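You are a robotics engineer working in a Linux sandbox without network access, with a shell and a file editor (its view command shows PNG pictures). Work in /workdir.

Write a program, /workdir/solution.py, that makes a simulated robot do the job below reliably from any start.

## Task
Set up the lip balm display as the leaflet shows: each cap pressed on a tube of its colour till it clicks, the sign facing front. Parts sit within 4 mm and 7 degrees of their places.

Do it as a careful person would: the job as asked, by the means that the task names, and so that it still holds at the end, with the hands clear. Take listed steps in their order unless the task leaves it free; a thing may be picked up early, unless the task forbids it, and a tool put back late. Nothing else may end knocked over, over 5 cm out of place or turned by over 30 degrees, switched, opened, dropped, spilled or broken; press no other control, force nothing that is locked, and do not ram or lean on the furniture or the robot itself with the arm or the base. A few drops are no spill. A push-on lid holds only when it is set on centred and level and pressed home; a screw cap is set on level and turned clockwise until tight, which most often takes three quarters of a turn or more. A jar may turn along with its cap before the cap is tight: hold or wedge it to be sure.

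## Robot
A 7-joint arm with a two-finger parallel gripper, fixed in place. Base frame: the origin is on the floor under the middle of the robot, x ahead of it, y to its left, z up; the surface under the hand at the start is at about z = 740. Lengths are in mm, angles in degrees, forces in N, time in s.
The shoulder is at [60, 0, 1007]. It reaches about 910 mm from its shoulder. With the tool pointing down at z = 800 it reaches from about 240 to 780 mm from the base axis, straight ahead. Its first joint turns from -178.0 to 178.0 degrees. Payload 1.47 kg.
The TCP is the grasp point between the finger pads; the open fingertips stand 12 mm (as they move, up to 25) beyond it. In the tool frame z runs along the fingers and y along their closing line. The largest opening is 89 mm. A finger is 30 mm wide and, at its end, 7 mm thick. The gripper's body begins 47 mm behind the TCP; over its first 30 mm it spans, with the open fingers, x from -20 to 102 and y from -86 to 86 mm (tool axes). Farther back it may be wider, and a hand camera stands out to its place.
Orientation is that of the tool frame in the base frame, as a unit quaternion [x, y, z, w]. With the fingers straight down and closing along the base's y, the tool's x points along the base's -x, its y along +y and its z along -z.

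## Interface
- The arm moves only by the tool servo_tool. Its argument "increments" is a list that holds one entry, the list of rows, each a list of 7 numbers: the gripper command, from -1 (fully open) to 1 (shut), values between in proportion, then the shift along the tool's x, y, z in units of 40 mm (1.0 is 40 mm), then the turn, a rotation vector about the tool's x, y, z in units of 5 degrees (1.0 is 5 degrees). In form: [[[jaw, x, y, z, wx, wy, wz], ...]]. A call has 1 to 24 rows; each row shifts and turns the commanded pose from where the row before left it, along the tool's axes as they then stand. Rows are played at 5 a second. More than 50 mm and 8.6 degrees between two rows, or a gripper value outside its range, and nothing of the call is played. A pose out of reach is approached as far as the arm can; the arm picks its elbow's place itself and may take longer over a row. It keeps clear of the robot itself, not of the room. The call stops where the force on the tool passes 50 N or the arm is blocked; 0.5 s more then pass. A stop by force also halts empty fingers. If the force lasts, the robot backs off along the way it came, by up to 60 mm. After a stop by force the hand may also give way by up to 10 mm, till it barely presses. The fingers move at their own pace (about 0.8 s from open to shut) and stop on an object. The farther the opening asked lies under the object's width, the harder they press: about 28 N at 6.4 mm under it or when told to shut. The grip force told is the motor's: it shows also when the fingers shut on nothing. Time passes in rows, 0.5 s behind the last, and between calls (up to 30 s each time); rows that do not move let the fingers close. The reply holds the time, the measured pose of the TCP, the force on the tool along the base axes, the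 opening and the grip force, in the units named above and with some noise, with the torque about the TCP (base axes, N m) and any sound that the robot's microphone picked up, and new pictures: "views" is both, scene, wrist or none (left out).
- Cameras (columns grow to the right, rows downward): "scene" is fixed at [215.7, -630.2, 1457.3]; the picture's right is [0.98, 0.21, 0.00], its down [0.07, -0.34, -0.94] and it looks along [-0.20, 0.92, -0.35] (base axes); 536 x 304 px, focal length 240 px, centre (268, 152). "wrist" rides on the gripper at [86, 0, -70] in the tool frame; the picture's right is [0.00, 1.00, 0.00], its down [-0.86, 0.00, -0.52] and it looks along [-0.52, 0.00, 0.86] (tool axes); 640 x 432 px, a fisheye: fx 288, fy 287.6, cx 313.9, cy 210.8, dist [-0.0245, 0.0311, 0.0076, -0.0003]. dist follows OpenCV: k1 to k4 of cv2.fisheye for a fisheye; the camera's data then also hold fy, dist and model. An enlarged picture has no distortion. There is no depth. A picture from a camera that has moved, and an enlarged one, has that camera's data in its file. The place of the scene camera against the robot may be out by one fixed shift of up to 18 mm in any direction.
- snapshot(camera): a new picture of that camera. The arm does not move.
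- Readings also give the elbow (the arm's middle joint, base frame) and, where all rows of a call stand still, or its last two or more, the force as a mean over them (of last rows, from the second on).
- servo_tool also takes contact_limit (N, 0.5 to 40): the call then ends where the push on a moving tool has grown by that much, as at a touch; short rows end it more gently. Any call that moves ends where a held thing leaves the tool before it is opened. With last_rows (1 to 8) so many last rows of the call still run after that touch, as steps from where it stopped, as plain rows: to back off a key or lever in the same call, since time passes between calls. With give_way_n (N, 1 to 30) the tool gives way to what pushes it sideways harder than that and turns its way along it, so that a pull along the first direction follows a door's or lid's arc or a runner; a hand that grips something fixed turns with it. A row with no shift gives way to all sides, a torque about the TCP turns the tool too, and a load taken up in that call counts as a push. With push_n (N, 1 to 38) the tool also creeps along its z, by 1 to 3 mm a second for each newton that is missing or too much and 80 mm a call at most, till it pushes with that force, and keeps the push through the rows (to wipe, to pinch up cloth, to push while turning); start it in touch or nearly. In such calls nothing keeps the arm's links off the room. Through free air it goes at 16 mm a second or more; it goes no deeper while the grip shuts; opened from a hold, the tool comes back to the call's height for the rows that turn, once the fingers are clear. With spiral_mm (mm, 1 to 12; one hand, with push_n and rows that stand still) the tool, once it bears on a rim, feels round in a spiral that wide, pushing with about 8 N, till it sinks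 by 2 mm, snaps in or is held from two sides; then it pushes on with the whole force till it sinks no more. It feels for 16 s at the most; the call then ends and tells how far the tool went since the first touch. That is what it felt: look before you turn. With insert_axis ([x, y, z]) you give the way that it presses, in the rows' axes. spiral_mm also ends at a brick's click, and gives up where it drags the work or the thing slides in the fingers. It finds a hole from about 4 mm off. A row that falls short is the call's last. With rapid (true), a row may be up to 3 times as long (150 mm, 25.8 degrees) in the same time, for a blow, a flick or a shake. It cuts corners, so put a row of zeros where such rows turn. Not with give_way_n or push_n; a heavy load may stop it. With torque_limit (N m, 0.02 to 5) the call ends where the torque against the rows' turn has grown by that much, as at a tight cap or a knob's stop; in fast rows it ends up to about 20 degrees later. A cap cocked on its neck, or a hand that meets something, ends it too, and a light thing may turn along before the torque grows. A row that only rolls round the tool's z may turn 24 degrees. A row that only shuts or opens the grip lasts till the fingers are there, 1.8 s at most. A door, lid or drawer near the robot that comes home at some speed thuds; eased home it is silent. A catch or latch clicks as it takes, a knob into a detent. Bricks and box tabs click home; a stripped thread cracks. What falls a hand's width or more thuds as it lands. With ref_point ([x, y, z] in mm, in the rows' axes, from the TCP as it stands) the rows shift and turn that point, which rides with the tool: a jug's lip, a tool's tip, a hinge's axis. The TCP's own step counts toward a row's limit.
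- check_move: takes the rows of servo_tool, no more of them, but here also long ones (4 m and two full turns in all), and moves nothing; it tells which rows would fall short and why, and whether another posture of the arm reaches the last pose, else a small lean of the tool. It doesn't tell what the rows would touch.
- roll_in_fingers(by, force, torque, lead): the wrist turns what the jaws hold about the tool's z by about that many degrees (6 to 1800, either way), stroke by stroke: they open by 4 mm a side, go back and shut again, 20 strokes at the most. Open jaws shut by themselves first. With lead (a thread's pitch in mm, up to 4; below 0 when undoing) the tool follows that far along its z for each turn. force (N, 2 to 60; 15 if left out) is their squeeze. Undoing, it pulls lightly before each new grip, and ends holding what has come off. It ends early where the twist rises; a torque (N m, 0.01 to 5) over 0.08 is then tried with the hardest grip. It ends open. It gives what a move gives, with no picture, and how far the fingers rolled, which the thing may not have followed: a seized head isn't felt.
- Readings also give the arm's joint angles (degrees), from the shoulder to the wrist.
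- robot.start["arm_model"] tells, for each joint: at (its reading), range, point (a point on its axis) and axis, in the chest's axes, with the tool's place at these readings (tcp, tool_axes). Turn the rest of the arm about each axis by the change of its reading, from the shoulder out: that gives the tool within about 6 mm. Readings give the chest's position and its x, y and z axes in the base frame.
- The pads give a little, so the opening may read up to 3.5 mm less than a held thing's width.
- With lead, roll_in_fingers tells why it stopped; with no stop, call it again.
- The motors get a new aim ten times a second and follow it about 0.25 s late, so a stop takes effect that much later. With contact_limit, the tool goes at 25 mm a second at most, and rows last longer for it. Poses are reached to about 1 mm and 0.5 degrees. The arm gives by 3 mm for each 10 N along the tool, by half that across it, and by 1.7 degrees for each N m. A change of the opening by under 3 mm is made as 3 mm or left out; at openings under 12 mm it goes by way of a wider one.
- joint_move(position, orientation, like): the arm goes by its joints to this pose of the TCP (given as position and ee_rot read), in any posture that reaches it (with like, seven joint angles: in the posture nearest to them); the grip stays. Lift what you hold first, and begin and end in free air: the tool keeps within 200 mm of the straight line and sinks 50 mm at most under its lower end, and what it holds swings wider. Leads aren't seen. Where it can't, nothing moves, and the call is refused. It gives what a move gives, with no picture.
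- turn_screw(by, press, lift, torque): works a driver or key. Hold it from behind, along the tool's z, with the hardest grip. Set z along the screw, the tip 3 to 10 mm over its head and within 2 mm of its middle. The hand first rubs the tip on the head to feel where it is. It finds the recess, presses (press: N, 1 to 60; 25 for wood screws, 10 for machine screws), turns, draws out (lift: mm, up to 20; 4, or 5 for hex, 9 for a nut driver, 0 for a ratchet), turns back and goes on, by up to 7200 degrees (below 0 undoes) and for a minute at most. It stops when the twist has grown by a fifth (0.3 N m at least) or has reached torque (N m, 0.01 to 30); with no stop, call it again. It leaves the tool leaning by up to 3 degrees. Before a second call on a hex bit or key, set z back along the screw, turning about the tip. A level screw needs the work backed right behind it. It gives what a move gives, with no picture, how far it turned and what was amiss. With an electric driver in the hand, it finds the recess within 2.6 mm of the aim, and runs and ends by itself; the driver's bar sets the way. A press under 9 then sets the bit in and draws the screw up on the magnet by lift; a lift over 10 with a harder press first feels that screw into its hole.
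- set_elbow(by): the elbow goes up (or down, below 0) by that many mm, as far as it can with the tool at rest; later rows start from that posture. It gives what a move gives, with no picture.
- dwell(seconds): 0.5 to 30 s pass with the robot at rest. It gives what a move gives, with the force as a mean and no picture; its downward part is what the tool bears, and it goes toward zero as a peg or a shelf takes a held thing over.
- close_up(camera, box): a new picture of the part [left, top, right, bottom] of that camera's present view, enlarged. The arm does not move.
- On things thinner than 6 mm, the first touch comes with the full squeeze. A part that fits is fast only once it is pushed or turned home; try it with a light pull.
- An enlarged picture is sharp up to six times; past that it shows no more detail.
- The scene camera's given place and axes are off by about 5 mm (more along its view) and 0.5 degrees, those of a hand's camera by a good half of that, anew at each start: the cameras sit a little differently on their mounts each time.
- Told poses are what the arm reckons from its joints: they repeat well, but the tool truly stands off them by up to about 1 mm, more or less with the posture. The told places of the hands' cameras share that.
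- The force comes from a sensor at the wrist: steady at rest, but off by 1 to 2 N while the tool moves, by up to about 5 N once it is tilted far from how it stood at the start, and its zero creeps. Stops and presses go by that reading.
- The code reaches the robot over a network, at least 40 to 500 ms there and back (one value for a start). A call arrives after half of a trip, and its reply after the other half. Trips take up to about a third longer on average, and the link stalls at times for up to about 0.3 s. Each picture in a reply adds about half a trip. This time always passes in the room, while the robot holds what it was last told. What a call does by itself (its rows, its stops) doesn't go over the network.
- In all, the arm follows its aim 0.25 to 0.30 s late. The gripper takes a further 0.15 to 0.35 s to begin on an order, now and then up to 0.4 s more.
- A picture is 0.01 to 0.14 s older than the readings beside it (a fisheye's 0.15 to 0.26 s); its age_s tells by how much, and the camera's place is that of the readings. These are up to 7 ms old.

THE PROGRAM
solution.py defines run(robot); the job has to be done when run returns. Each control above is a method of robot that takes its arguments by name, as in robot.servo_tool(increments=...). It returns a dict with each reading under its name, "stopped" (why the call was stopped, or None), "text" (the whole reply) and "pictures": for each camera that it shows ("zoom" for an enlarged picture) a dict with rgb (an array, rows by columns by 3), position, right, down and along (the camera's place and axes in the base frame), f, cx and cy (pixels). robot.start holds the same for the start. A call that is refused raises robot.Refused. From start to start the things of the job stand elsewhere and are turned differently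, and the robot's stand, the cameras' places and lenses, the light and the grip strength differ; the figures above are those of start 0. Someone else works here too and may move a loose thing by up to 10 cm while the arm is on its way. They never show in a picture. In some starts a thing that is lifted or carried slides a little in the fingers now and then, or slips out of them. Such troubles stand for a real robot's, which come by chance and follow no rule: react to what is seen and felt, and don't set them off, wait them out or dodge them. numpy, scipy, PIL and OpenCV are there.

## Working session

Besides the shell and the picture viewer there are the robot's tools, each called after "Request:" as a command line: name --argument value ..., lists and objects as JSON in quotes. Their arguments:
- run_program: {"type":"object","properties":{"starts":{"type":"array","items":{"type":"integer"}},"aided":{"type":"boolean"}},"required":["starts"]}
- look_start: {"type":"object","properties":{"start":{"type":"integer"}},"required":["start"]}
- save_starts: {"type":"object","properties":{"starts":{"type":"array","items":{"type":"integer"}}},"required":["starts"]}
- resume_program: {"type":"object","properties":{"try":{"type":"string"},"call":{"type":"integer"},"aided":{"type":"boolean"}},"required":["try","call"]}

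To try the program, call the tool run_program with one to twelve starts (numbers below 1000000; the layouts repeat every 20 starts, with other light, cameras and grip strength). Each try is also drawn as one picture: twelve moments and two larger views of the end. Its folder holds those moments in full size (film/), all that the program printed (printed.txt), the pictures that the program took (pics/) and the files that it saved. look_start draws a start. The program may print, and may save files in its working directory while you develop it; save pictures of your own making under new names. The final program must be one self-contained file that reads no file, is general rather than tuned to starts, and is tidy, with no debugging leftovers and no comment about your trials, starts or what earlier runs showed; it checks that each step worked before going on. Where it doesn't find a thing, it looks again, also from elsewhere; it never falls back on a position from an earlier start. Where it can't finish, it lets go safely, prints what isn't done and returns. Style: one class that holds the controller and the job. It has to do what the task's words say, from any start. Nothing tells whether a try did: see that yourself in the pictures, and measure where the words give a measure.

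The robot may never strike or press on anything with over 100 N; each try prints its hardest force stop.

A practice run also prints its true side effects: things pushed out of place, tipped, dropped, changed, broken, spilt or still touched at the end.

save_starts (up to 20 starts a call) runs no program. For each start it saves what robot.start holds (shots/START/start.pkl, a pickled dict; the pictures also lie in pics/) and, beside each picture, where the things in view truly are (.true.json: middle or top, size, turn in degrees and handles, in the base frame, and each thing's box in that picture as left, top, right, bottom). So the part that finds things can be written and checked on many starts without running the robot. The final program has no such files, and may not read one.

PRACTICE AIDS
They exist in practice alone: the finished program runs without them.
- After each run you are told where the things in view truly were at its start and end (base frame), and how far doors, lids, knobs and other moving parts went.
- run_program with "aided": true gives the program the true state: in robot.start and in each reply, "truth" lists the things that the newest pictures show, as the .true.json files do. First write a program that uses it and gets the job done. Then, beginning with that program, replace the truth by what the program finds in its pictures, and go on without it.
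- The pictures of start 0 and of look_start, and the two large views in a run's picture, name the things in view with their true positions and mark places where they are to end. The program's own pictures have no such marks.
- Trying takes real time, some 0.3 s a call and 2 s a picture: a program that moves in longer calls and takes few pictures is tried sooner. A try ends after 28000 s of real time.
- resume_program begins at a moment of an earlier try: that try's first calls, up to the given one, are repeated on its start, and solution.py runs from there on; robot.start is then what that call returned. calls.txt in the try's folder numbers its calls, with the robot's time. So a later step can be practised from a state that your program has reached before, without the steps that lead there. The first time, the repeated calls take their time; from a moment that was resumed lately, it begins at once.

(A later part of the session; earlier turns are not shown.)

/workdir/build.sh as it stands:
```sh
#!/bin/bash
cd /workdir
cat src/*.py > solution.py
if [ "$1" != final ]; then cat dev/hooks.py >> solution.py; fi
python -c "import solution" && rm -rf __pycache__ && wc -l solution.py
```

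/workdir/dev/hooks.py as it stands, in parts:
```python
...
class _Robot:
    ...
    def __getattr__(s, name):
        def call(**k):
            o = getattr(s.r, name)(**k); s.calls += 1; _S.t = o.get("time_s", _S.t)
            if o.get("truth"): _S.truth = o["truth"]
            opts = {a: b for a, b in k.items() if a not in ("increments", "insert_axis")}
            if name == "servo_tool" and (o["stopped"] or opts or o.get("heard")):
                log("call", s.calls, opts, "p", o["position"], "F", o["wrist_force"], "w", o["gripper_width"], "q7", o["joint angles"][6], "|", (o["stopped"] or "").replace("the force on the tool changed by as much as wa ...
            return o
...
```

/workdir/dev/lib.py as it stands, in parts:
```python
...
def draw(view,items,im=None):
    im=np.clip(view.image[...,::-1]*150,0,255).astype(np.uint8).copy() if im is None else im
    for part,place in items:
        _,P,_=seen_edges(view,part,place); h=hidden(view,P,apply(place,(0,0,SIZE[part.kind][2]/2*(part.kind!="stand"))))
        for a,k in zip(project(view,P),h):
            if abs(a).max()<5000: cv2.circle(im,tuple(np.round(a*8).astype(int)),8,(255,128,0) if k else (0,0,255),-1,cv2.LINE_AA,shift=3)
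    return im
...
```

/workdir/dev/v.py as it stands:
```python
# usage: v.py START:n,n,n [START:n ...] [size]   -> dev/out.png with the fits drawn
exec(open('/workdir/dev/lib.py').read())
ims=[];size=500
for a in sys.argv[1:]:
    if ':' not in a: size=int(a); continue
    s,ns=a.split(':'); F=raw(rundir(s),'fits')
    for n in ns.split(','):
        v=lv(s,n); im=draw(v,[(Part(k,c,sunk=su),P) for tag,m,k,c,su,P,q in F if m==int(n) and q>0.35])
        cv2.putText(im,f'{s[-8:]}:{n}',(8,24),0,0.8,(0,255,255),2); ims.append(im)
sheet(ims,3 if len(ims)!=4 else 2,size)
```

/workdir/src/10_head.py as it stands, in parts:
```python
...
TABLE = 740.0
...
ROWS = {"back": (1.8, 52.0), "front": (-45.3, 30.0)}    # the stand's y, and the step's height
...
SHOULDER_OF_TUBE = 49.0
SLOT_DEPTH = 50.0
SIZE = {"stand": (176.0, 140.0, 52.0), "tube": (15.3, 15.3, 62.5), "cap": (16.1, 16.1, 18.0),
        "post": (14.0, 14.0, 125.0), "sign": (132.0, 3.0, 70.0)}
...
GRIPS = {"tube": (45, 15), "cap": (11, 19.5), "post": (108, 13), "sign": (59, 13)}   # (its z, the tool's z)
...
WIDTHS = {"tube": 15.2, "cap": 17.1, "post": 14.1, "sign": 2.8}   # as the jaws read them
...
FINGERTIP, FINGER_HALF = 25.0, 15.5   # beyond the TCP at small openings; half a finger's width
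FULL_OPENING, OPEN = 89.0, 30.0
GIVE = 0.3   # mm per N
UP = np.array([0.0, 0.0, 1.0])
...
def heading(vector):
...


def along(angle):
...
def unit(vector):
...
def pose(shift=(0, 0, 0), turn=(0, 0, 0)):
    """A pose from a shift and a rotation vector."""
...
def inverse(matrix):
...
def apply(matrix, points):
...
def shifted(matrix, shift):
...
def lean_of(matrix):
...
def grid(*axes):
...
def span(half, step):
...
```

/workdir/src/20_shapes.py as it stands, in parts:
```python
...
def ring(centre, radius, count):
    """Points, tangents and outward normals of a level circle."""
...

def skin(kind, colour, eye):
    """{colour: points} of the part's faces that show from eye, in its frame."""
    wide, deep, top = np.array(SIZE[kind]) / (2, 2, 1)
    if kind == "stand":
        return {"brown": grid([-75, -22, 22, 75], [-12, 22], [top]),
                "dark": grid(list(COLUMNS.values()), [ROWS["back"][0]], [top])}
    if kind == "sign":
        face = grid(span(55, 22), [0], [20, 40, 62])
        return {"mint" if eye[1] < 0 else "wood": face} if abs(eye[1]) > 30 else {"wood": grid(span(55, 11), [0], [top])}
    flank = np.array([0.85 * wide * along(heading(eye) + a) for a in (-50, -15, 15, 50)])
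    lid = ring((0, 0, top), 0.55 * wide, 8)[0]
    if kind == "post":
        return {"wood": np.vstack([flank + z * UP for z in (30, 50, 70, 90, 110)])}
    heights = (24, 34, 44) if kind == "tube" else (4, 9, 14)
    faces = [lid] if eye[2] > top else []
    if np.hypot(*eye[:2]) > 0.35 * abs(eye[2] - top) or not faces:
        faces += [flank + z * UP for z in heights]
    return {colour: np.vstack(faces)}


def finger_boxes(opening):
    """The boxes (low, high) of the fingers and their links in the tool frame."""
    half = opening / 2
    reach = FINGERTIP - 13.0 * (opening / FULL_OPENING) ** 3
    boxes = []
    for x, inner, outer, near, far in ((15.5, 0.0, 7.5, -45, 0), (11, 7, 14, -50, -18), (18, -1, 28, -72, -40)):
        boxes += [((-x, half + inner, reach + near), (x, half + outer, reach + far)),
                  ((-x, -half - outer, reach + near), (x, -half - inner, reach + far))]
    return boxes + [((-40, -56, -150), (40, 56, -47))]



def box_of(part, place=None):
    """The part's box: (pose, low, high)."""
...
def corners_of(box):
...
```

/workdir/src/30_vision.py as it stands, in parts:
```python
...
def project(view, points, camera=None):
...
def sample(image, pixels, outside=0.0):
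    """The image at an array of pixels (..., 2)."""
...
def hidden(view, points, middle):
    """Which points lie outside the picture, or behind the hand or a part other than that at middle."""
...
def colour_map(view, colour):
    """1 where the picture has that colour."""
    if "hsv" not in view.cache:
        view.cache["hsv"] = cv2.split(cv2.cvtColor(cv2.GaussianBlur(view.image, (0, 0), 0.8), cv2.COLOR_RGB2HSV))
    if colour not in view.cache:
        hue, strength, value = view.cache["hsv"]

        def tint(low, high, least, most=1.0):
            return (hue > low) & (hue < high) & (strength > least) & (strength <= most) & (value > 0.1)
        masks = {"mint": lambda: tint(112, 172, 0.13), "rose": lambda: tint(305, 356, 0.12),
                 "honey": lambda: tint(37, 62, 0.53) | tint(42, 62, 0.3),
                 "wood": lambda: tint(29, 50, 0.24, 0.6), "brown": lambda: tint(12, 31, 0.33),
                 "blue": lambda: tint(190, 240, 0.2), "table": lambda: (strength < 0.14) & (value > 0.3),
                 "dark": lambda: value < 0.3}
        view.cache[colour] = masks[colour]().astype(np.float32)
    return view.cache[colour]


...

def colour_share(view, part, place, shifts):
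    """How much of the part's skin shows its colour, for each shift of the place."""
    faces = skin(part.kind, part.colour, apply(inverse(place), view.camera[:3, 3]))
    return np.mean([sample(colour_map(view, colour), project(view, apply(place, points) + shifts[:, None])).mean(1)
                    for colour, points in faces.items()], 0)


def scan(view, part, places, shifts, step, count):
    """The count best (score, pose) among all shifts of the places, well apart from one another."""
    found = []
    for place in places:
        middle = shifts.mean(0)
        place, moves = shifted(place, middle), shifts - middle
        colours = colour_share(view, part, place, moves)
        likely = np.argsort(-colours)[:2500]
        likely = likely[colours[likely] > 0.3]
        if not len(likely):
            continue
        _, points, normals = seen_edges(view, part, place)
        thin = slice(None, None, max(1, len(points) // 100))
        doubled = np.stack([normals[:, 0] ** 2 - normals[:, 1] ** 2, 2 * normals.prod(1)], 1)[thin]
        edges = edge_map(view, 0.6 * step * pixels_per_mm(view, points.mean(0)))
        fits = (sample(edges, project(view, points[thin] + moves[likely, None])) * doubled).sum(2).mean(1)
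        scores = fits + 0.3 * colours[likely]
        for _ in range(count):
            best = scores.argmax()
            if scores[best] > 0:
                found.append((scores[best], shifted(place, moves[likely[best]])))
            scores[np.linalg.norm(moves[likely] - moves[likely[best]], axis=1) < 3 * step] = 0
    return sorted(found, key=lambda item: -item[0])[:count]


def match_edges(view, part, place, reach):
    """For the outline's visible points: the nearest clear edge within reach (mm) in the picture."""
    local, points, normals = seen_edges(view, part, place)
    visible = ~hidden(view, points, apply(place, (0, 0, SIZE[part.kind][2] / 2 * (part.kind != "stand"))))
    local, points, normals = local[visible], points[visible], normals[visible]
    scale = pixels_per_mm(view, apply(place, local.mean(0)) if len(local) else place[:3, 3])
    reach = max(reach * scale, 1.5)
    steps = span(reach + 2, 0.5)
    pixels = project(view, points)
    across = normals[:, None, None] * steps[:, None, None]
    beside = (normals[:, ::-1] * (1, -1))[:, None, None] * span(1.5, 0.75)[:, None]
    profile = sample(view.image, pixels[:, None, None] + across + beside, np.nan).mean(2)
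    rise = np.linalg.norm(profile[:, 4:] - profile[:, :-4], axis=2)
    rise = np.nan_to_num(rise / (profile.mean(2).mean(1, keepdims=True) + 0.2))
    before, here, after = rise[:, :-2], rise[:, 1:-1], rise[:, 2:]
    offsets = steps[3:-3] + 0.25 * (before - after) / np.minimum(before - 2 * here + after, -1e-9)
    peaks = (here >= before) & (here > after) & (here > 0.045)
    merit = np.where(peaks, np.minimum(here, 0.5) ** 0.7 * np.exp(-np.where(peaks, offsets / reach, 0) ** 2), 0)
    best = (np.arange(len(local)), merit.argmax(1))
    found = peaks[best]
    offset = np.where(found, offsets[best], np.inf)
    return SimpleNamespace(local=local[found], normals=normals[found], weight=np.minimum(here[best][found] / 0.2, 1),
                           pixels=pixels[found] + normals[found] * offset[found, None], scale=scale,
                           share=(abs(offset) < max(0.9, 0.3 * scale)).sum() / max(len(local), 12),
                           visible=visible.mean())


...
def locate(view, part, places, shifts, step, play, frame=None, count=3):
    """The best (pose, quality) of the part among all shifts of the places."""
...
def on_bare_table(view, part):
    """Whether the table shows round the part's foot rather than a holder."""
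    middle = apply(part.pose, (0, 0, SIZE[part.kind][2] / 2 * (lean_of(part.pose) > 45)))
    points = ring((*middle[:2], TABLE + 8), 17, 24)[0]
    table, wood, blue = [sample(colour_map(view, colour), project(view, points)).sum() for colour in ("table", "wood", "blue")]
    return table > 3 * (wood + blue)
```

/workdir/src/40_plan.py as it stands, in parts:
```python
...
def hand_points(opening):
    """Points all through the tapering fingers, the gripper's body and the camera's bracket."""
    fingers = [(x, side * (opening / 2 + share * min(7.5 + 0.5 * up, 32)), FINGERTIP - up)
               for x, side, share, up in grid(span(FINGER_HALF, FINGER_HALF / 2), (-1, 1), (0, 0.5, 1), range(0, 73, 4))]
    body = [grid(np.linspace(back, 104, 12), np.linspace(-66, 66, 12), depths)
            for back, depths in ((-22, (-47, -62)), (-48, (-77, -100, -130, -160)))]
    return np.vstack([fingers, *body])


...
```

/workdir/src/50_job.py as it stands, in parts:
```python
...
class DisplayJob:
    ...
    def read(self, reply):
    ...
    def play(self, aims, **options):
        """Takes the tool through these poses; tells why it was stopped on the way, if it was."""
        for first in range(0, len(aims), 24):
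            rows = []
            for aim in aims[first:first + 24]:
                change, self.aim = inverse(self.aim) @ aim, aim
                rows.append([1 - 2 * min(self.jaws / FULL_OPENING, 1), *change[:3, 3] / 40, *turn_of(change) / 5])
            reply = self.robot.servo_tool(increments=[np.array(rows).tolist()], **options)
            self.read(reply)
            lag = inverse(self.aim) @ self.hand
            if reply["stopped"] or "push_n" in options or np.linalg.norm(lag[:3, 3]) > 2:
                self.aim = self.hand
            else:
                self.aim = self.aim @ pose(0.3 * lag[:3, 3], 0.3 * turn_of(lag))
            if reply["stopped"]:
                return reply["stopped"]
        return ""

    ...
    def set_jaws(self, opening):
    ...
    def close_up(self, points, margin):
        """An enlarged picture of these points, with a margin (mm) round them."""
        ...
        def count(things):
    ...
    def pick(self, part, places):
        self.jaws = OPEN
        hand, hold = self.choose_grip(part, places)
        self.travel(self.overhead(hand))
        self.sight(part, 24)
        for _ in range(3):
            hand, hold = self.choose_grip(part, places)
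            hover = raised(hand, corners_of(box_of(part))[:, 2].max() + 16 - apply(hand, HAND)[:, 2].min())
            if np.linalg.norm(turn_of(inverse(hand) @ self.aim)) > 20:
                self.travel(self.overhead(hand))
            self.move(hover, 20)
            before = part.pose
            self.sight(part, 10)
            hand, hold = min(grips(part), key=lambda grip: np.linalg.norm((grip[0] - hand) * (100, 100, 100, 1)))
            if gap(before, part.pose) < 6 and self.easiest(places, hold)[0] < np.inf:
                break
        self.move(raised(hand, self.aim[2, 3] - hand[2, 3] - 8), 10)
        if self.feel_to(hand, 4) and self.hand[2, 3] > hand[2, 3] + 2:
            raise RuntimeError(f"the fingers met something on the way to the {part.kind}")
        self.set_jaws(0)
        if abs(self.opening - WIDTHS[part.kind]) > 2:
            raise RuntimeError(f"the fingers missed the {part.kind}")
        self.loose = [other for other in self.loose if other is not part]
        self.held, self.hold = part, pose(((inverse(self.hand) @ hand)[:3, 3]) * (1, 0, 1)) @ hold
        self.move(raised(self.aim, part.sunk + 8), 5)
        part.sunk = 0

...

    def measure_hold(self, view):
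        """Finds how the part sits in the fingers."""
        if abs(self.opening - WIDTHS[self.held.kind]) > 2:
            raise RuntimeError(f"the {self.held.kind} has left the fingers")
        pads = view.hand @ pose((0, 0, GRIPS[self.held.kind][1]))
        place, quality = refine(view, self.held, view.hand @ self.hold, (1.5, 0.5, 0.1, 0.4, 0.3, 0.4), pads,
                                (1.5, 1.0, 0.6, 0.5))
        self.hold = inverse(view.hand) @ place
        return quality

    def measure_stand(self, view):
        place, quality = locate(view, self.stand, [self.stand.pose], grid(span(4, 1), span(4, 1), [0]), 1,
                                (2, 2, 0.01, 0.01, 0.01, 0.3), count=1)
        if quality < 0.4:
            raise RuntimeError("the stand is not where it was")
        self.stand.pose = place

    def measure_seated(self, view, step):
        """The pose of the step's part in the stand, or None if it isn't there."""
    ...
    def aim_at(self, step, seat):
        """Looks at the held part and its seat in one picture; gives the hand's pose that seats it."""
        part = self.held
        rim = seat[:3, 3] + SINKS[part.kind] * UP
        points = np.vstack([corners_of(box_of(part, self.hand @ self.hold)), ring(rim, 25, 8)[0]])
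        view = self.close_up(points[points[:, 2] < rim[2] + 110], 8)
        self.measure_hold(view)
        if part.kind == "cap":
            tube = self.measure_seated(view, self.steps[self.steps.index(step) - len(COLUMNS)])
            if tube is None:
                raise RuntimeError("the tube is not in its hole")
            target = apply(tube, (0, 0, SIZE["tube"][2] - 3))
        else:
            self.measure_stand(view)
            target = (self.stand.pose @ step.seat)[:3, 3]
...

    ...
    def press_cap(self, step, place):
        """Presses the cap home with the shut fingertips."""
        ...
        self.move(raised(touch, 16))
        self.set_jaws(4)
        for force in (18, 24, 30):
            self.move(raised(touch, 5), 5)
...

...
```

Request:
run_program --starts '[0]' --aided true

```text
start 0: the program ran to its end; ended at 327 s after 173 calls; force stops 0; side effects: balm tube is still touched; picture: runs/012_start0/film.png
truly, at the start (base frame, mm): display stand middle [365.0, 326.0, 766.0], turned -143.0 degrees; mint lip balm middle [205.0, 370.0, 776.0], turned -90.0 degrees; rose lip balm middle [140.0, 349.0, 776.0], turned -65.0 degrees; honey lip balm middle [190.0, 436.0, 776.0], turned -40.0 degrees; mint lip balm middle [180.0, 326.0, 776.0], turned -15.0 degrees; rose lip balm middle [230.0, 413.0, 776.0], turned 10.0 degrees; honey lip balm middle [165.0, 392.0, 776.0], turned 35.0 degrees; sign post middle [543.0, 265.0, 806.0], turned -42.0 degrees; sign post middle [588.0, 225.0, 806.0], turned -132.0 degrees; display sign middle [590.0, 272.0, 781.0], turned -42.0 degrees; balm cap middle [385.0, 122.0, 757.0], turned 131.0 degrees; balm cap middle [490.0, 154.0, 757.0], turned 131.0 degrees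; balm cap middle [452.0, 121.0, 757.0], turned 131.0 degrees; balm cap middle [460.0, 188.0, 757.0], turned 131.0 degrees; balm cap middle [420.0, 170.0, 757.0], turned -45.0 degrees; balm cap middle [400.0, 91.0, 757.0], turned 29.0 degrees
truly, at the end (base frame, mm): display stand middle [365.0, 326.0, 766.0], turned -143.0 degrees; mint lip balm middle [374.0, 390.0, 821.0], turned -35.0 degrees; rose lip balm middle [366.0, 325.0, 803.0], turned -84.0 degrees; honey lip balm middle [190.0, 436.0, 776.0], turned -40.0 degrees; mint lip balm middle [402.0, 352.0, 803.0], turned 22.0 degrees; rose lip balm middle [230.0, 413.0, 776.0], turned 10.0 degrees; honey lip balm middle [330.0, 298.0, 803.0], turned -18.0 degrees; sign post middle [543.0, 265.0, 806.0], turned -42.0 degrees; sign post middle [588.0, 225.0, 806.0], turned -132.0 degrees; display sign middle [590.0, 272.0, 781.0], turned -42.0 degrees; balm cap middle [402.0, 352.0, 830.0], turned -155.0 degrees; balm cap middle [490.0, 155.0, 757.0], turned 131.0 degrees; balm cap middle [452.0, 122.0, 757.0], turned 131.0 degrees; balm cap middle [366.0, 325.0, 830.0], turned -9.0 degrees; balm cap middle [330.0, 298.0, 830.0], turned 69.0 degrees; pouring block middle [185.0, 381.0, 750.0], turned -30.0 degrees
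mint tube of the front row: the stand is not where it was
```

```bash
cd /workdir && L=runs/012_start0/log.txt; grep -E "sign|post" $L | cut -c1-150; grep -A24 "do_step honey cap" $L | cut -c1-330;  tail -5 $L | cut -c1-200; python dev/v.py 0:$(grep -E "hold v" $L | sed 's/.*hold v\([0-9]*\).*/\1/' | tail -3 | paste -sd,)
```

```text
[  44.2]   loc v10 sign  [592.2 272.1 746. ] yaw -41.5 lean 3.5 q 0.94 err [ 3.2  1.9 -0.1] tilt 4 yaw -42.0
[  44.2]   loc v12 post  [545.9 266.  744. ] yaw -40.0 lean 0.2 q 0.88 err [2.7 1.1 0.5] tilt 0 yaw -42.0
[  44.2]   loc v12 post  [589.8 226.3 744. ] yaw -130.4 lean 0.8 q 0.81 err [2.6 1.3 0.5] tilt 0 yaw -132.0
[ 258.6] > do_step honey cap of the back row call 135
[ 258.6]   > pick cap  call 135
[ 262.8]     loc v33 cap honey [400.8  91.6 748. ] yaw -0.3 lean 0.0 q 1.00 err [ 0.8  0.6 -0. ] tilt 0 yaw 29.0
[ 266.0]     loc v34 cap honey [400.4  91.2 748. ] yaw -0.3 lean 0.0 q 0.98 err [0.4 0.2 0. ] tilt 0 yaw 29.0
[ 270.1]     call 142 {'contact_limit': 5.0} p [400.1, 91.0, 778.0] F [0.0, 0.2, 0.1] w 30.0 q7 -1.6 |  | 
[ 273.7]   > set_in honey cap of the back row call 144
[ 280.1]     hold v35 cap honey [330.7 297.5 854.1] yaw 37.3 lean 0.3 q 1.00 err [-0.4 -0.5  0.1] tilt 0 yaw 68.0
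[ 280.1]        hold [ 0.31 -0.   30.2 ] -> [-0.16  0.33 30.17] turn [-0.04  0.04  0.  ]
[ 280.1]     loc v35 tube honey [330.2 298.3 772. ] yaw -142.9 lean 0.1 q 0.99 err [0.2 0.2 0.2] tilt 0 yaw -18.0
[ 285.7]     call 150 {'contact_limit': 5.0} p [330.3, 298.7, 852.1] F [0.2, 0.3, 1.1] w 16.3 q7 -2.6 | row 11: touch; the commanded pose now lies on the row's line, as far along as the tool got | 
[ 285.7]     > release call 150
[ 289.5]   > inspect honey cap of the back row call 152
[ 289.5]     loc v36 cap honey [330.1 297.9 821. ] yaw -142.9 lean 0.2 q 0.98 err [ 0.1 -0.2 -1. ] tilt 0 yaw 69.0
[ 289.5]   > press_cap honey cap of the back row  call 153
[ 298.7]     call 157 {'contact_limit': 18} p [331.4, 299.7, 862.4] F [-1.2, -1.7, 15.7] w 0.0 q7 -2.4 |  | snap
[ 300.1]     call 158 {} p [329.2, 296.4, 876.4] F [0.3, 0.3, -0.1] w 0.0 q7 -1.5 | row 4: the held thing left the tool; the commanded pose is now the measured one | 
[ 303.5] > do_step mint tube of the front row call 160
[ 303.5]   > pick tube  call 160
[ 307.2]     loc v37 tube mint [205.8 369.7 745. ] yaw -3.0 lean 0.3 q 1.00 err [ 0.7 -0.2  0.2] tilt 0 yaw -90.0
[ 310.0]     loc v38 tube mint [205.6 369.5 745. ] yaw -3.0 lean 0.3 q 0.99 err [ 0.5 -0.4  0.2] tilt 0 yaw -90.0
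[ 314.8]     call 167 {'contact_limit': 5.0} p [205.4, 369.7, 804.0] F [-0.2, -0.1, -0.1] w 30.0 q7 -4.6 |  | 
[ 319.0]   > set_in mint tube of the front row call 169
[ 325.9]     hold v39 tube mint [374.2 389.7 789.6] yaw 51.9 lean 0.6 q 0.91 err [ 0.5 -0.1 -0.1] tilt 1 yaw -35.0
[ 325.9]        hold [-0.38 -0.   59.4 ] -> [-1.54  0.04 59.35] turn [ 0.29  0.06 -0.  ]
[ 325.9]     loc v39 stand  [365. 327. 740.] yaw -142.9 lean 0.0 q 0.00 
[ 325.9]        hold [-0.38 -0.   59.4 ] -> [-1.54  0.04 59.35] turn [ 0.29  0.06 -0.  ]
[ 325.9]     loc v39 stand  [365. 327. 740.] yaw -142.9 lean 0.0 q 0.00 
[ 325.9]     !! the stand is not where it was
[ 325.9]   !! the stand is not where it was
[ 325.9] end cpu 14
```

View /workdir/dev/out.png

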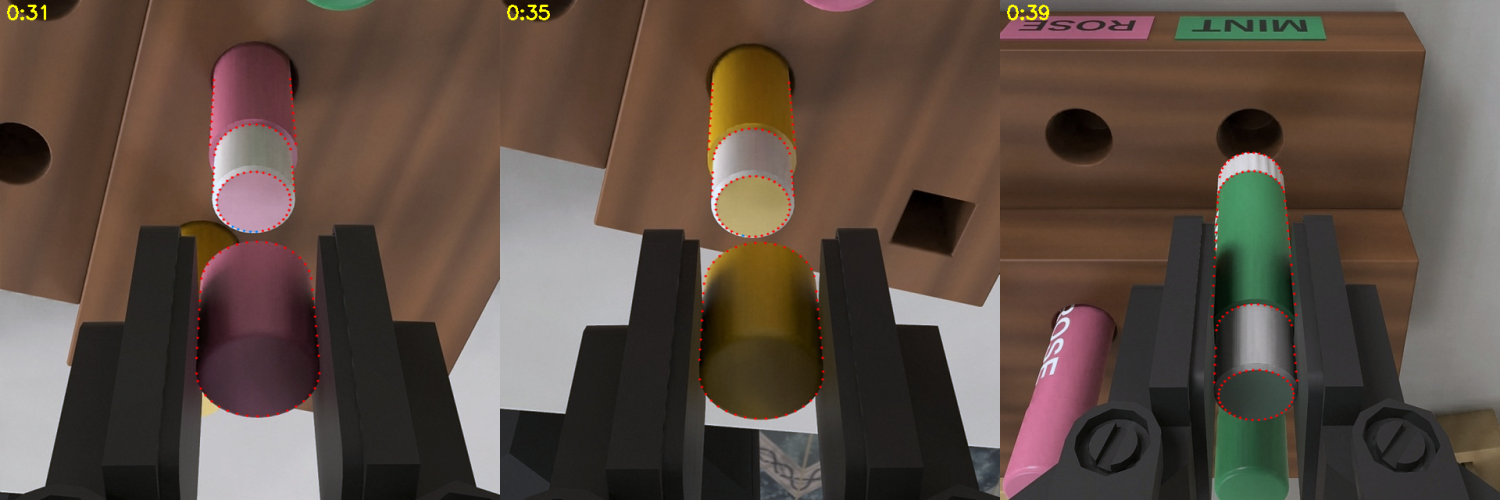

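```bash
cd /workdir && cat > dev/ed.py <<'EOF'
def sub(p,a,b):
    s=open(p).read(); assert s.count(a)>=1,(p,a); open(p,'w').write(s.replace(a,b))
def between(p,a,b,new):
    s=open(p).read(); i=s.index(a); j=s.index(b,i) if b else len(s); open(p,'w').write(s[:i]+new+s[j:])
V='src/30_vision.py'; J='src/50_job.py'; P='src/40_plan.py'; H='src/10_head.py'; S='src/20_shapes.py'; D='dev/hooks.py'
EOF
python - <<'EOF'
exec(open('dev/ed.py').read())
between(S,'def skin(','def finger_boxes(','''def skin(kind, colour, eye):
    """The colour of the part's faces that show from eye, and points on them, in its frame."""
    wide, deep, top = np.array(SIZE[kind]) / (2, 2, 1)
    if kind == "stand":
        columns = [-75, -22, 22, 75]
        return "brown", np.vstack([grid(columns, [-12, 22], [top]), grid(columns, [-58, -40], [ROWS["front"][1]])])
    if kind == "sign" and abs(eye[1]) > 30:
        return "mint" if eye[1] < 0 else "wood", grid(span(55, 22), [0], [20, 40, 62])
    if kind == "sign":
        return "wood", grid(span(55, 11), [0], [top])
    flank = np.array([0.85 * wide * along(heading(eye) + a) for a in (-50, -15, 15, 50)])
    if kind == "post":
        return "wood", np.vstack([flank + z * UP for z in (30, 50, 70, 90, 110)])
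    faces = [ring((0, 0, top), 0.55 * wide, 8)[0]] if eye[2] > top else []
    if np.hypot(*eye[:2]) > 0.35 * abs(eye[2] - top) or not faces:
        faces += [flank + z * UP for z in ((24, 34, 44) if kind == "tube" else (4, 9, 14))]
    return colour, np.vstack(faces)


''')
open(S,'a').write('''

def middle_of(part, place=None):
    return apply(part.pose if place is None else place, (0, 0, SIZE[part.kind][2] / 2))
''')
between(V,'def colour_share(','def scan(','''def colour_share(view, part, place, shifts):
    """How much of the part's skin shows its colour, for each shift of the place."""
    colour, points = skin(part.kind, part.colour, apply(inverse(place), view.camera[:3, 3]))
    points = apply(place, points)
    visible = ~hidden(view, points, middle_of(part, place))
    if abs(shifts).max() < 12 and visible.sum() > 2:
        points = points[visible]
    return sample(colour_map(view, colour), project(view, points + shifts[:, None])).mean(1)


''')
sub(V,'apply(place, (0, 0, SIZE[part.kind][2] / 2 * (part.kind != "stand")))','middle_of(part, place)')
sub(V,''',
                 "dark": lambda: value < 0.3}''','}')
sub(V,'''    middle = apply(part.pose, (0, 0, SIZE[part.kind][2] / 2 * (lean_of(part.pose) > 45)))
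    points = ring((*middle[:2], TABLE + 8), 17, 24)[0]''','''    points = ring((*middle_of(part)[:2], TABLE + 8), 17, 24)[0]''')
sub(J,'''            if reply["stopped"] or "push_n" in options or np.linalg.norm(lag[:3, 3]) > 2:
                self.aim = self.hand''','''            if "on the row's line" in (reply["stopped"] or ""):
                way = unit((self.aim - start)[:3, 3])
                self.aim = shifted(self.aim, way * (way @ (self.hand - self.aim)[:3, 3]))
            elif reply["stopped"] or "push_n" in options:
                self.aim = self.hand
            elif "contact_limit" in options:
                pass
            elif np.linalg.norm(lag[:3, 3]) > 2:
                self.aim = self.hand''')
sub(J,'''            rows = []
''','''            rows, start = [], self.aim
''')
sub(J,'self.set_jaws(4)','self.set_jaws(0)')
sub('dev/lib.py','apply(place,(0,0,SIZE[part.kind][2]/2*(part.kind!="stand")))','middle_of(part,place)')
sub(D,'.replace("stopped in ","")[:260]','.replace("stopped in ","").split("; the commanded")[0][:260]')
EOF
./build.sh
```

```text
1108 solution.py
```

Request:
run_program --starts '[0]' --aided true

```text
start 0: the program ran to its end; ended at 464 s after 242 calls; force stops 0; side effects: balm cap is still touched; picture: runs/013_start0/film.png
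truly, at the start (base frame, mm): display stand middle [365.0, 326.0, 766.0], turned -143.0 degrees; mint lip balm middle [205.0, 370.0, 776.0], turned -90.0 degrees; rose lip balm middle [140.0, 349.0, 776.0], turned -65.0 degrees; honey lip balm middle [190.0, 436.0, 776.0], turned -40.0 degrees; mint lip balm middle [180.0, 326.0, 776.0], turned -15.0 degrees; rose lip balm middle [230.0, 413.0, 776.0], turned 10.0 degrees; honey lip balm middle [165.0, 392.0, 776.0], turned 35.0 degrees; sign post middle [543.0, 265.0, 806.0], turned -42.0 degrees; sign post middle [588.0, 225.0, 806.0], turned -132.0 degrees; display sign middle [590.0, 272.0, 781.0], turned -42.0 degrees; balm cap middle [385.0, 122.0, 757.0], turned 131.0 degrees; balm cap middle [490.0, 154.0, 757.0], turned 131.0 degrees; balm cap middle [452.0, 121.0, 757.0], turned 131.0 degrees; balm cap middle [460.0, 188.0, 757.0], turned 131.0 degrees; balm cap middle [420.0, 170.0, 757.0], turned -45.0 degrees; balm cap middle [400.0, 91.0, 757.0], turned 29.0 degrees
truly, at the end (base frame, mm): display stand middle [365.0, 326.0, 766.0], turned -143.0 degrees; mint lip balm middle [374.0, 390.0, 781.0], turned 154.0 degrees; rose lip balm middle [366.0, 325.0, 803.0], turned -94.0 degrees; honey lip balm middle [302.0, 336.0, 781.0], turned 136.0 degrees; mint lip balm middle [402.0, 352.0, 803.0], turned 25.0 degrees; rose lip balm middle [230.0, 413.0, 776.0], turned 10.0 degrees; honey lip balm middle [330.0, 298.0, 803.0], turned 67.0 degrees; sign post middle [543.0, 265.0, 806.0], turned -42.0 degrees; sign post middle [588.0, 225.0, 806.0], turned -132.0 degrees; display sign middle [590.0, 272.0, 781.0], turned -42.0 degrees; balm cap middle [403.0, 352.0, 831.0], turned -136.0 degrees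; balm cap middle [339.0, 363.0, 842.0], turned -98.0 degrees; balm cap middle [452.0, 121.0, 757.0], turned 131.0 degrees; balm cap middle [374.0, 390.0, 808.0], turned -83.0 degrees; balm cap middle [366.0, 325.0, 830.0], turned -16.0 degrees; balm cap middle [330.0, 298.0, 830.0], turned 70.0 degrees
rose tube of the front row: the tube can't be gripped where it is
rose cap of the front row: the tube is not in its hole
```

```bash
cd /workdir && L=runs/013_start0/log.txt; grep -E "do_step|call [0-9]+ \{.*(touch|snap|left)|hold v" $L | cut -c1-170 | head -48
```

```text
[  54.6] > do_step mint tube of the back row call 33
[  79.2]     hold v20 tube mint [402.5 352.3 811.8] yaw 36.7 lean 0.3 q 0.90 err [0.4 0.2 0.1] tilt 0 yaw 24.0
[  85.2]     call 47 {'contact_limit': 5.0} p [402.8, 352.7, 831.8] F [-0.2, -0.1, 0.6] w 15.2 q7 -13.9 | row 14: touch | 
[  89.4] > do_step rose tube of the back row call 50
[ 112.9]     hold v24 tube rose [366.6 325.2 811.2] yaw -23.0 lean 0.7 q 0.93 err [-0.2 -0.1 -0.5] tilt 1 yaw -94.0
[ 119.0]     call 65 {'contact_limit': 5.0} p [365.8, 324.9, 832.0] F [0.1, 0.1, 0.6] w 15.2 q7 -9.2 | row 14: touch | 
[ 123.2] > do_step honey tube of the back row call 68
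[ 149.9]     hold v28 tube honey [330.7 297.6 812.2] yaw 36.7 lean 0.3 q 0.96 err [0.5 0.7 0.5] tilt 0 yaw 73.0
[ 156.3]     call 84 {'contact_limit': 5.0} p [330.5, 300.0, 832.2] F [-0.1, 0.1, 0.9] w 15.2 q7 -3.9 | row 14: touch | 
[ 161.0] > do_step mint cap of the back row call 87
[ 185.6]     hold v32 cap mint [402.1 351.8 855.2] yaw 97.1 lean 0.2 q 1.00 err [0.1 0.7 0.2] tilt 0 yaw -135.0
[ 191.2]     call 102 {'contact_limit': 5.0} p [403.4, 353.3, 851.6] F [-0.2, -0.1, 1.3] w 17.1 q7 -11.1 | row 11: touch | 
[ 204.5]     call 109 {'contact_limit': 18} p [404.4, 353.2, 863.8] F [-1.8, -2.0, 15.0] w 0.0 q7 -10.0 |  | snap
[ 208.3] > do_step rose cap of the back row call 111
[ 229.4]     hold v36 cap rose [366.6 325.4 854.3] yaw 21.8 lean 0.2 q 0.98 err [0.6 0.3 0.3] tilt 0 yaw -16.0
[ 234.9]     call 126 {'contact_limit': 5.0} p [367.0, 326.7, 852.3] F [-0.1, 0.2, 1.4] w 16.0 q7 -7.2 | row 11: touch | 
[ 253.7]     call 135 {'contact_limit': 24} p [367.3, 326.4, 862.4] F [-2.0, -2.2, 16.4] w 0.0 q7 -6.8 |  | snap
[ 257.6] > do_step honey cap of the back row call 137
[ 278.9]     hold v40 cap honey [330.2 297.8 853.4] yaw 36.7 lean 0.1 q 1.00 err [ 0.2 -0.2 -0.6] tilt 1 yaw 67.0
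[ 284.4]     call 152 {'contact_limit': 5.0} p [330.7, 300.4, 852.7] F [-0.2, 0.1, 1.3] w 16.7 q7 -3.3 | row 11: touch | 
[ 297.4]     call 159 {'contact_limit': 18} p [330.2, 299.2, 862.7] F [-0.9, -1.6, 13.7] w 0.0 q7 -2.9 |  | snap
[ 301.4] > do_step mint tube of the front row call 161
[ 325.3]     hold v44 tube mint [374.5 390.4 790.1] yaw -113.1 lean 0.6 q 0.94 err [ 0.1  0.5 -0.7] tilt 0 yaw 154.0
[ 331.7]     call 176 {'contact_limit': 5.0} p [374.1, 389.0, 809.7] F [0.1, 0.2, 0.7] w 15.2 q7 99.7 | row 14: touch | 
[ 336.1] > do_step rose tube of the front row call 179
[ 347.1] > do_step honey tube of the front row call 187
[ 378.3]     hold v53 tube honey [303.1 335.5 789.5] yaw -173.0 lean 0.3 q 0.96 err [ 0.   0.6 -0.2] tilt 0 yaw 136.0
[ 384.4]     call 201 {'contact_limit': 5.0} p [301.1, 336.7, 809.3] F [0.1, 0.4, 0.7] w 15.2 q7 100.0 | row 14: touch | 
[ 388.6] > do_step mint cap of the front row call 204
[ 413.0]     hold v57 cap mint [374.5 389.1 832.5] yaw 96.8 lean 0.1 q 1.00 err [ 0.5 -1.  -0.5] tilt 0 yaw -83.0
[ 418.7]     call 219 {'contact_limit': 5.0} p [374.0, 390.1, 830.5] F [0.1, 0.4, 1.0] w 17.1 q7 -16.9 | row 11: touch | 
[ 432.2]     call 226 {'contact_limit': 18} p [375.4, 390.5, 841.2] F [0.1, -1.0, 15.0] w 0.0 q7 -17.0 |  | snap
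[ 436.2] > do_step rose cap of the front row call 228
[ 462.9]     hold v61 cap rose [339.7 362.2 832.4] yaw 126.8 lean 0.2 q 1.00 err [ 1.7  0.2 -0.6] tilt 0 yaw -98.0
```

```bash
cd /workdir && python - <<'EOF'
exec(open('dev/ed.py').read())
sub(H,'FULL_OPENING, OPEN = 89.0, 30.0','FULL_OPENING, OPEN = 89.0, 25.0')
sub(P,'share * min(7.5 + 0.5 * up, 32))','share * np.interp(up, (0, 18, 34, 40), (7.5, 14, 17, 28)))')
sub(J,'for force in (18, 24, 30):','for force in (20, 26, 32):')
sub(H,'SLOT_DEPTH = 50.0','SLOT_DEPTH = 62.0')
EOF
./build.sh
```

```text
1108 solution.py
```

Request:
run_program --starts '[0]' --aided true

```text
start 0: the program ran to its end; ended at 578 s after 295 calls; force stops 0; side effects: balm post is still touched; picture: runs/014_start0/film.png
truly, at the start (base frame, mm): display stand middle [365.0, 326.0, 766.0], turned -143.0 degrees; mint lip balm middle [205.0, 370.0, 776.0], turned -90.0 degrees; rose lip balm middle [140.0, 349.0, 776.0], turned -65.0 degrees; honey lip balm middle [190.0, 436.0, 776.0], turned -40.0 degrees; mint lip balm middle [180.0, 326.0, 776.0], turned -15.0 degrees; rose lip balm middle [230.0, 413.0, 776.0], turned 10.0 degrees; honey lip balm middle [165.0, 392.0, 776.0], turned 35.0 degrees; sign post middle [543.0, 265.0, 806.0], turned -42.0 degrees; sign post middle [588.0, 225.0, 806.0], turned -132.0 degrees; display sign middle [590.0, 272.0, 781.0], turned -42.0 degrees; balm cap middle [385.0, 122.0, 757.0], turned 131.0 degrees; balm cap middle [490.0, 154.0, 757.0], turned 131.0 degrees; balm cap middle [452.0, 121.0, 757.0], turned 131.0 degrees; balm cap middle [460.0, 188.0, 757.0], turned 131.0 degrees; balm cap middle [420.0, 170.0, 757.0], turned -45.0 degrees; balm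 cap middle [400.0, 91.0, 757.0], turned 29.0 degrees
truly, at the end (base frame, mm): display stand middle [365.0, 326.0, 766.0], turned -143.0 degrees; rose lip balm middle [366.0, 325.0, 803.0], turned -91.0 degrees; honey lip balm middle [302.0, 336.0, 781.0], turned 16.0 degrees; mint lip balm middle [402.0, 352.0, 803.0], turned -116.0 degrees; rose lip balm middle [338.0, 363.0, 781.0], turned 34.0 degrees; honey lip balm middle [330.0, 298.0, 803.0], turned -60.0 degrees; sign post middle [449.0, 328.0, 874.0], turned -143.0 degrees; sign post middle [588.0, 225.0, 806.0], turned -132.0 degrees; display sign middle [590.0, 272.0, 781.0], turned -42.0 degrees; balm cap middle [402.0, 352.0, 830.0], turned -133.0 degrees; balm cap middle [338.0, 363.0, 808.0], turned -78.0 degrees; balm cap middle [302.0, 336.0, 808.0], turned -121.0 degrees; balm cap middle [366.0, 325.0, 830.0], turned -23.0 degrees; balm cap middle [330.0, 298.0, 830.0], turned 70.0 degrees; sign holder middle [576.0, 257.0, 749.0], turned -42.0 degrees; cap board middle [437.0, 138.0, 746.0], turned -49.0 degrees
left post: the stand is not where it was
```

```bash
cd /workdir && L=runs/014_start0/log.txt; grep -A20 "do_step left post" $L | cut -c1-200; python dev/v.py 0:$(grep -A20 "do_step left post" $L | grep -oE " v[0-9]+" | tr -d ' v' | uniq | paste -sd,)
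```

```text
[ 552.9] > do_step left post call 282
[ 552.9]   > pick post  call 282
[ 557.8]     loc v61 post  [544.2 265.2 744. ] yaw -42.1 lean 0.4 q 0.93 err [ 0.8 -0.   0.5] tilt 0 yaw -42.0
[ 560.0]     loc v62 post  [544.8 265.6 744. ] yaw -41.1 lean 0.6 q 0.92 err [1.3 0.3 0.5] tilt 0 yaw -42.0
[ 565.0]     call 289 {'contact_limit': 5.0} p [544.7, 266.1, 864.9] F [0.3, 0.2, 0.0] w 24.7 q7 -28.4 |  | 
[ 569.1]   > set_in left post call 291
[ 577.0]     hold v63 post  [451.4 327.5 811.8] yaw -143.0 lean 0.4 q 0.71 err [ 2.  -0.6  0.3] tilt 0 yaw -143.0
[ 577.0]        hold [ -0.39  -0.   121.3 ] -> [ -0.36  -1.08 121.3 ] turn [ 0.32 -0.01 -0.03]
[ 577.0]     loc v63 stand  [365.7 326.4 740. ] yaw -143.3 lean 0.0 q 0.00 
[ 577.0]     !! the stand is not where it was
[ 577.0]   !! the stand is not where it was
[ 577.0] end cpu 22
```

View /workdir/dev/out.png

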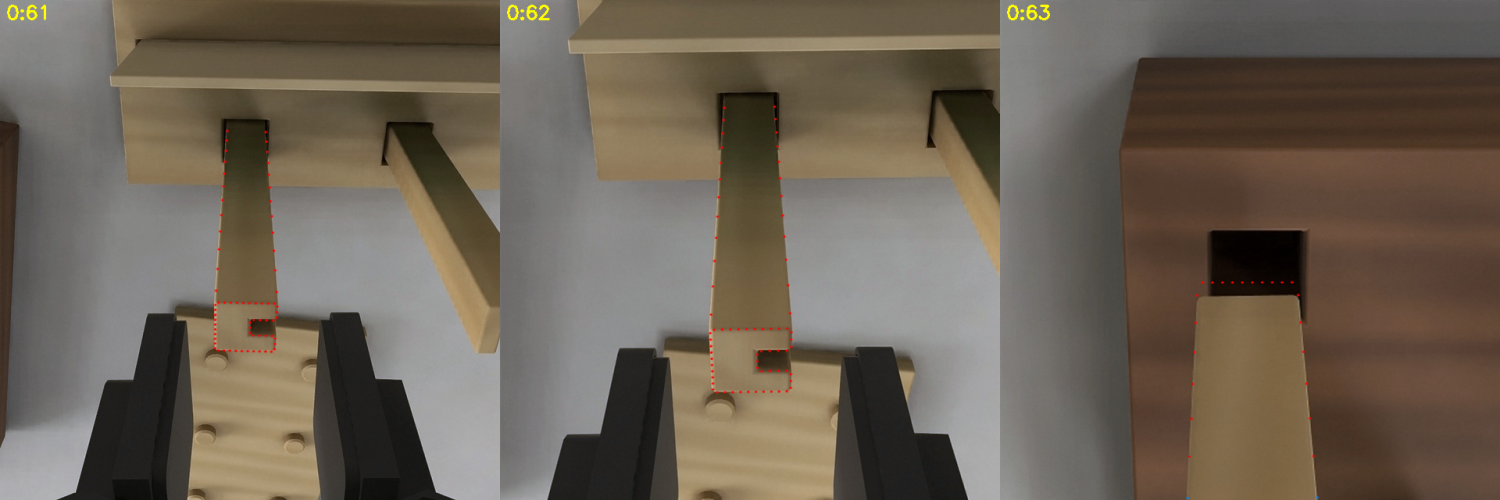

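```bash
cd /workdir && python - <<'EOF'
exec(open('dev/ed.py').read())
sub(S,'''        columns = [-75, -22, 22, 75]
        return "brown", np.vstack([grid(columns, [-12, 22], [top]), grid(columns, [-58, -40], [ROWS["front"][1]])])''','''        columns = [-82, -58, -22, 22, 58, 82]
        return "brown", np.vstack([grid(columns, [-12, 25, 63], [top]), grid(columns, [-58], [ROWS["front"][1]])])''')
between(J,'    def measure_hold(','    def measure_stand(','''    def measure_hold(self, view):
        """Finds how the part sits in the fingers: much as it was taken, or else slid and turned."""
        if abs(self.opening - WIDTHS[self.held.kind]) > 2:
            raise RuntimeError(f"the {self.held.kind} has left the fingers")
        pads = view.hand @ pose((0, 0, GRIPS[self.held.kind][1]))
        within = inverse(pads) @ view.hand @ self.hold
        place, quality = locate(view, self.held, [pads @ within], grid(span(3, 0.5), span(1, 0.5), [0]) @ pads[:3, :3].T,
                                0.7, (1.5, 0.5, 0.1, 0.3, 0.3, 0.4), pads)
        if quality < 0.8:
            places = [pads @ pose(turn=(0, tilt, 0)) @ within for tilt in span(16, 2)]
            slid, better = locate(view, self.held, places, grid(span(10, 1), [0], span(14, 1)) @ pads[:3, :3].T,
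                                  1, (2, 0.5, 2, 0.3, 2, 0.4), pads, 6)
            if better > quality + 0.1:
                place, quality = slid, better
        self.hold = inverse(view.hand) @ place
        return quality

''')
sub(J,'''        points = np.vstack([corners_of(box_of(part, self.hand @ self.hold)), ring(rim, 25, 8)[0]])
        view = self.close_up(points[points[:, 2] < rim[2] + 110], 8)''','''        view = self.close_up(np.vstack([corners_of(box_of(part, self.hand @ self.hold)), ring(rim, 25, 8)[0]]), 8)''')
EOF
./build.sh
```

```text
1114 solution.py
```

Request:
run_program --starts '[0]' --aided true

```text
start 0: the program ran to its end; ended at 386 s after 202 calls; force stops 0; side effects: balm tube is still touched; picture: runs/015_start0/film.png
truly, at the start (base frame, mm): display stand middle [365.0, 326.0, 766.0], turned -143.0 degrees; mint lip balm middle [205.0, 370.0, 776.0], turned -90.0 degrees; rose lip balm middle [140.0, 349.0, 776.0], turned -65.0 degrees; honey lip balm middle [190.0, 436.0, 776.0], turned -40.0 degrees; mint lip balm middle [180.0, 326.0, 776.0], turned -15.0 degrees; rose lip balm middle [230.0, 413.0, 776.0], turned 10.0 degrees; honey lip balm middle [165.0, 392.0, 776.0], turned 35.0 degrees; sign post middle [543.0, 265.0, 806.0], turned -42.0 degrees; sign post middle [588.0, 225.0, 806.0], turned -132.0 degrees; display sign middle [590.0, 272.0, 781.0], turned -42.0 degrees; balm cap middle [385.0, 122.0, 757.0], turned 131.0 degrees; balm cap middle [490.0, 154.0, 757.0], turned 131.0 degrees; balm cap middle [452.0, 121.0, 757.0], turned 131.0 degrees; balm cap middle [460.0, 188.0, 757.0], turned 131.0 degrees; balm cap middle [420.0, 170.0, 757.0], turned -45.0 degrees; balm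 cap middle [400.0, 91.0, 757.0], turned 29.0 degrees
truly, at the end (base frame, mm): display stand middle [365.0, 326.0, 766.0], turned -143.0 degrees; mint lip balm middle [374.0, 390.0, 781.0], turned -26.0 degrees; rose lip balm middle [366.0, 325.0, 803.0], turned -90.0 degrees; honey lip balm middle [302.0, 335.0, 822.0], turned -164.0 degrees; mint lip balm middle [402.0, 352.0, 803.0], turned -112.0 degrees; rose lip balm middle [338.0, 363.0, 781.0], turned 4.0 degrees; honey lip balm middle [330.0, 298.0, 803.0], turned -57.0 degrees; sign post middle [543.0, 265.0, 806.0], turned -42.0 degrees; sign post middle [588.0, 225.0, 806.0], turned -132.0 degrees; display sign middle [590.0, 272.0, 781.0], turned -42.0 degrees; balm cap middle [402.0, 352.0, 830.0], turned -139.0 degrees; balm cap middle [452.0, 121.0, 757.0], turned 131.0 degrees; balm cap middle [460.0, 188.0, 757.0], turned 131.0 degrees; balm cap middle [366.0, 325.0, 830.0], turned -13.0 degrees; balm cap middle [330.0, 298.0, 830.0], turned 72.0 degrees; pouring block middle [185.0, 381.0, 750.0], turned -30.0 degrees
honey tube of the front row: the stand is not where it was
```

```bash
cd /workdir && L=runs/015_start0/log.txt; grep -E "loc v.* stand" $L | tail -7 | cut -c1-150; tail -9 $L | cut -c1-200; python dev/v.py 0:$(grep -E "loc v.* stand" $L | tail -3| grep -oE " v[0-9]+" | tr -d ' v' | uniq | paste -sd,)
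```

```text
[  37.0]   loc v6 stand  [364.5 326.8 735.5] yaw -143.2 lean 0.3 q 0.95 err [-0.6  0.9 -4.5] tilt 0 yaw -143.0
[  76.4]     loc v15 stand  [365.3 326.7 740. ] yaw -143.2 lean 0.0 q 0.98 err [ 0.3  0.7 -0. ] tilt 0 yaw -143.0
[ 109.8]     loc v19 stand  [365.3 326.7 740. ] yaw -143.3 lean 0.0 q 0.82 err [ 0.3  0.7 -0. ] tilt 0 yaw -143.0
[ 146.8]     loc v23 stand  [365.4 326.6 740. ] yaw -143.2 lean 0.0 q 0.99 err [ 0.4  0.6 -0. ] tilt 0 yaw -143.0
[ 315.8]     loc v39 stand  [365.5 326.5 740. ] yaw -143.3 lean 0.0 q 0.74 err [ 0.5  0.5 -0. ] tilt 0 yaw -143.0
[ 349.1]     loc v43 stand  [365.5 326.3 740. ] yaw -143.3 lean 0.0 q 0.78 err [ 0.5  0.3 -0. ] tilt 0 yaw -143.0
[ 385.5]     loc v47 stand  [365.4 326.6 740. ] yaw -143.2 lean 0.0 q 0.38 err [ 0.4  0.6 -0. ] tilt 0 yaw -143.0
[ 372.6]     call 196 {'contact_limit': 5.0} p [190.3, 435.7, 805.0] F [0.4, 0.3, 0.1] w 25.1 q7 -9.6 |  | 
[ 376.7]   > set_in honey tube of the front row call 198
[ 385.5]     loc v47 tube honey [302.6 335.5 790.3] yaw -128.5 lean 0.6 q 0.96 err [ 0.3  0.6 -0.4] tilt 0 yaw -164.0
[ 385.5]     hold v47 tube honey [302.6 335.5 790.3] yaw -128.5 lean 0.6 q 0.96 err [ 0.3  0.6 -0.4] tilt 0 yaw -164.0
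[ 385.5]        hold [ 0.25 -0.   60.2 ] -> [ 0.01 -0.85 60.16] turn [0.32 0.23 0.  ]
[ 385.5]     loc v47 stand  [365.4 326.6 740. ] yaw -143.2 lean 0.0 q 0.38 err [ 0.4  0.6 -0. ] tilt 0 yaw -143.0
[ 385.5]     !! the stand is not where it was
[ 385.5]   !! the stand is not where it was
[ 385.5] end cpu 19
```

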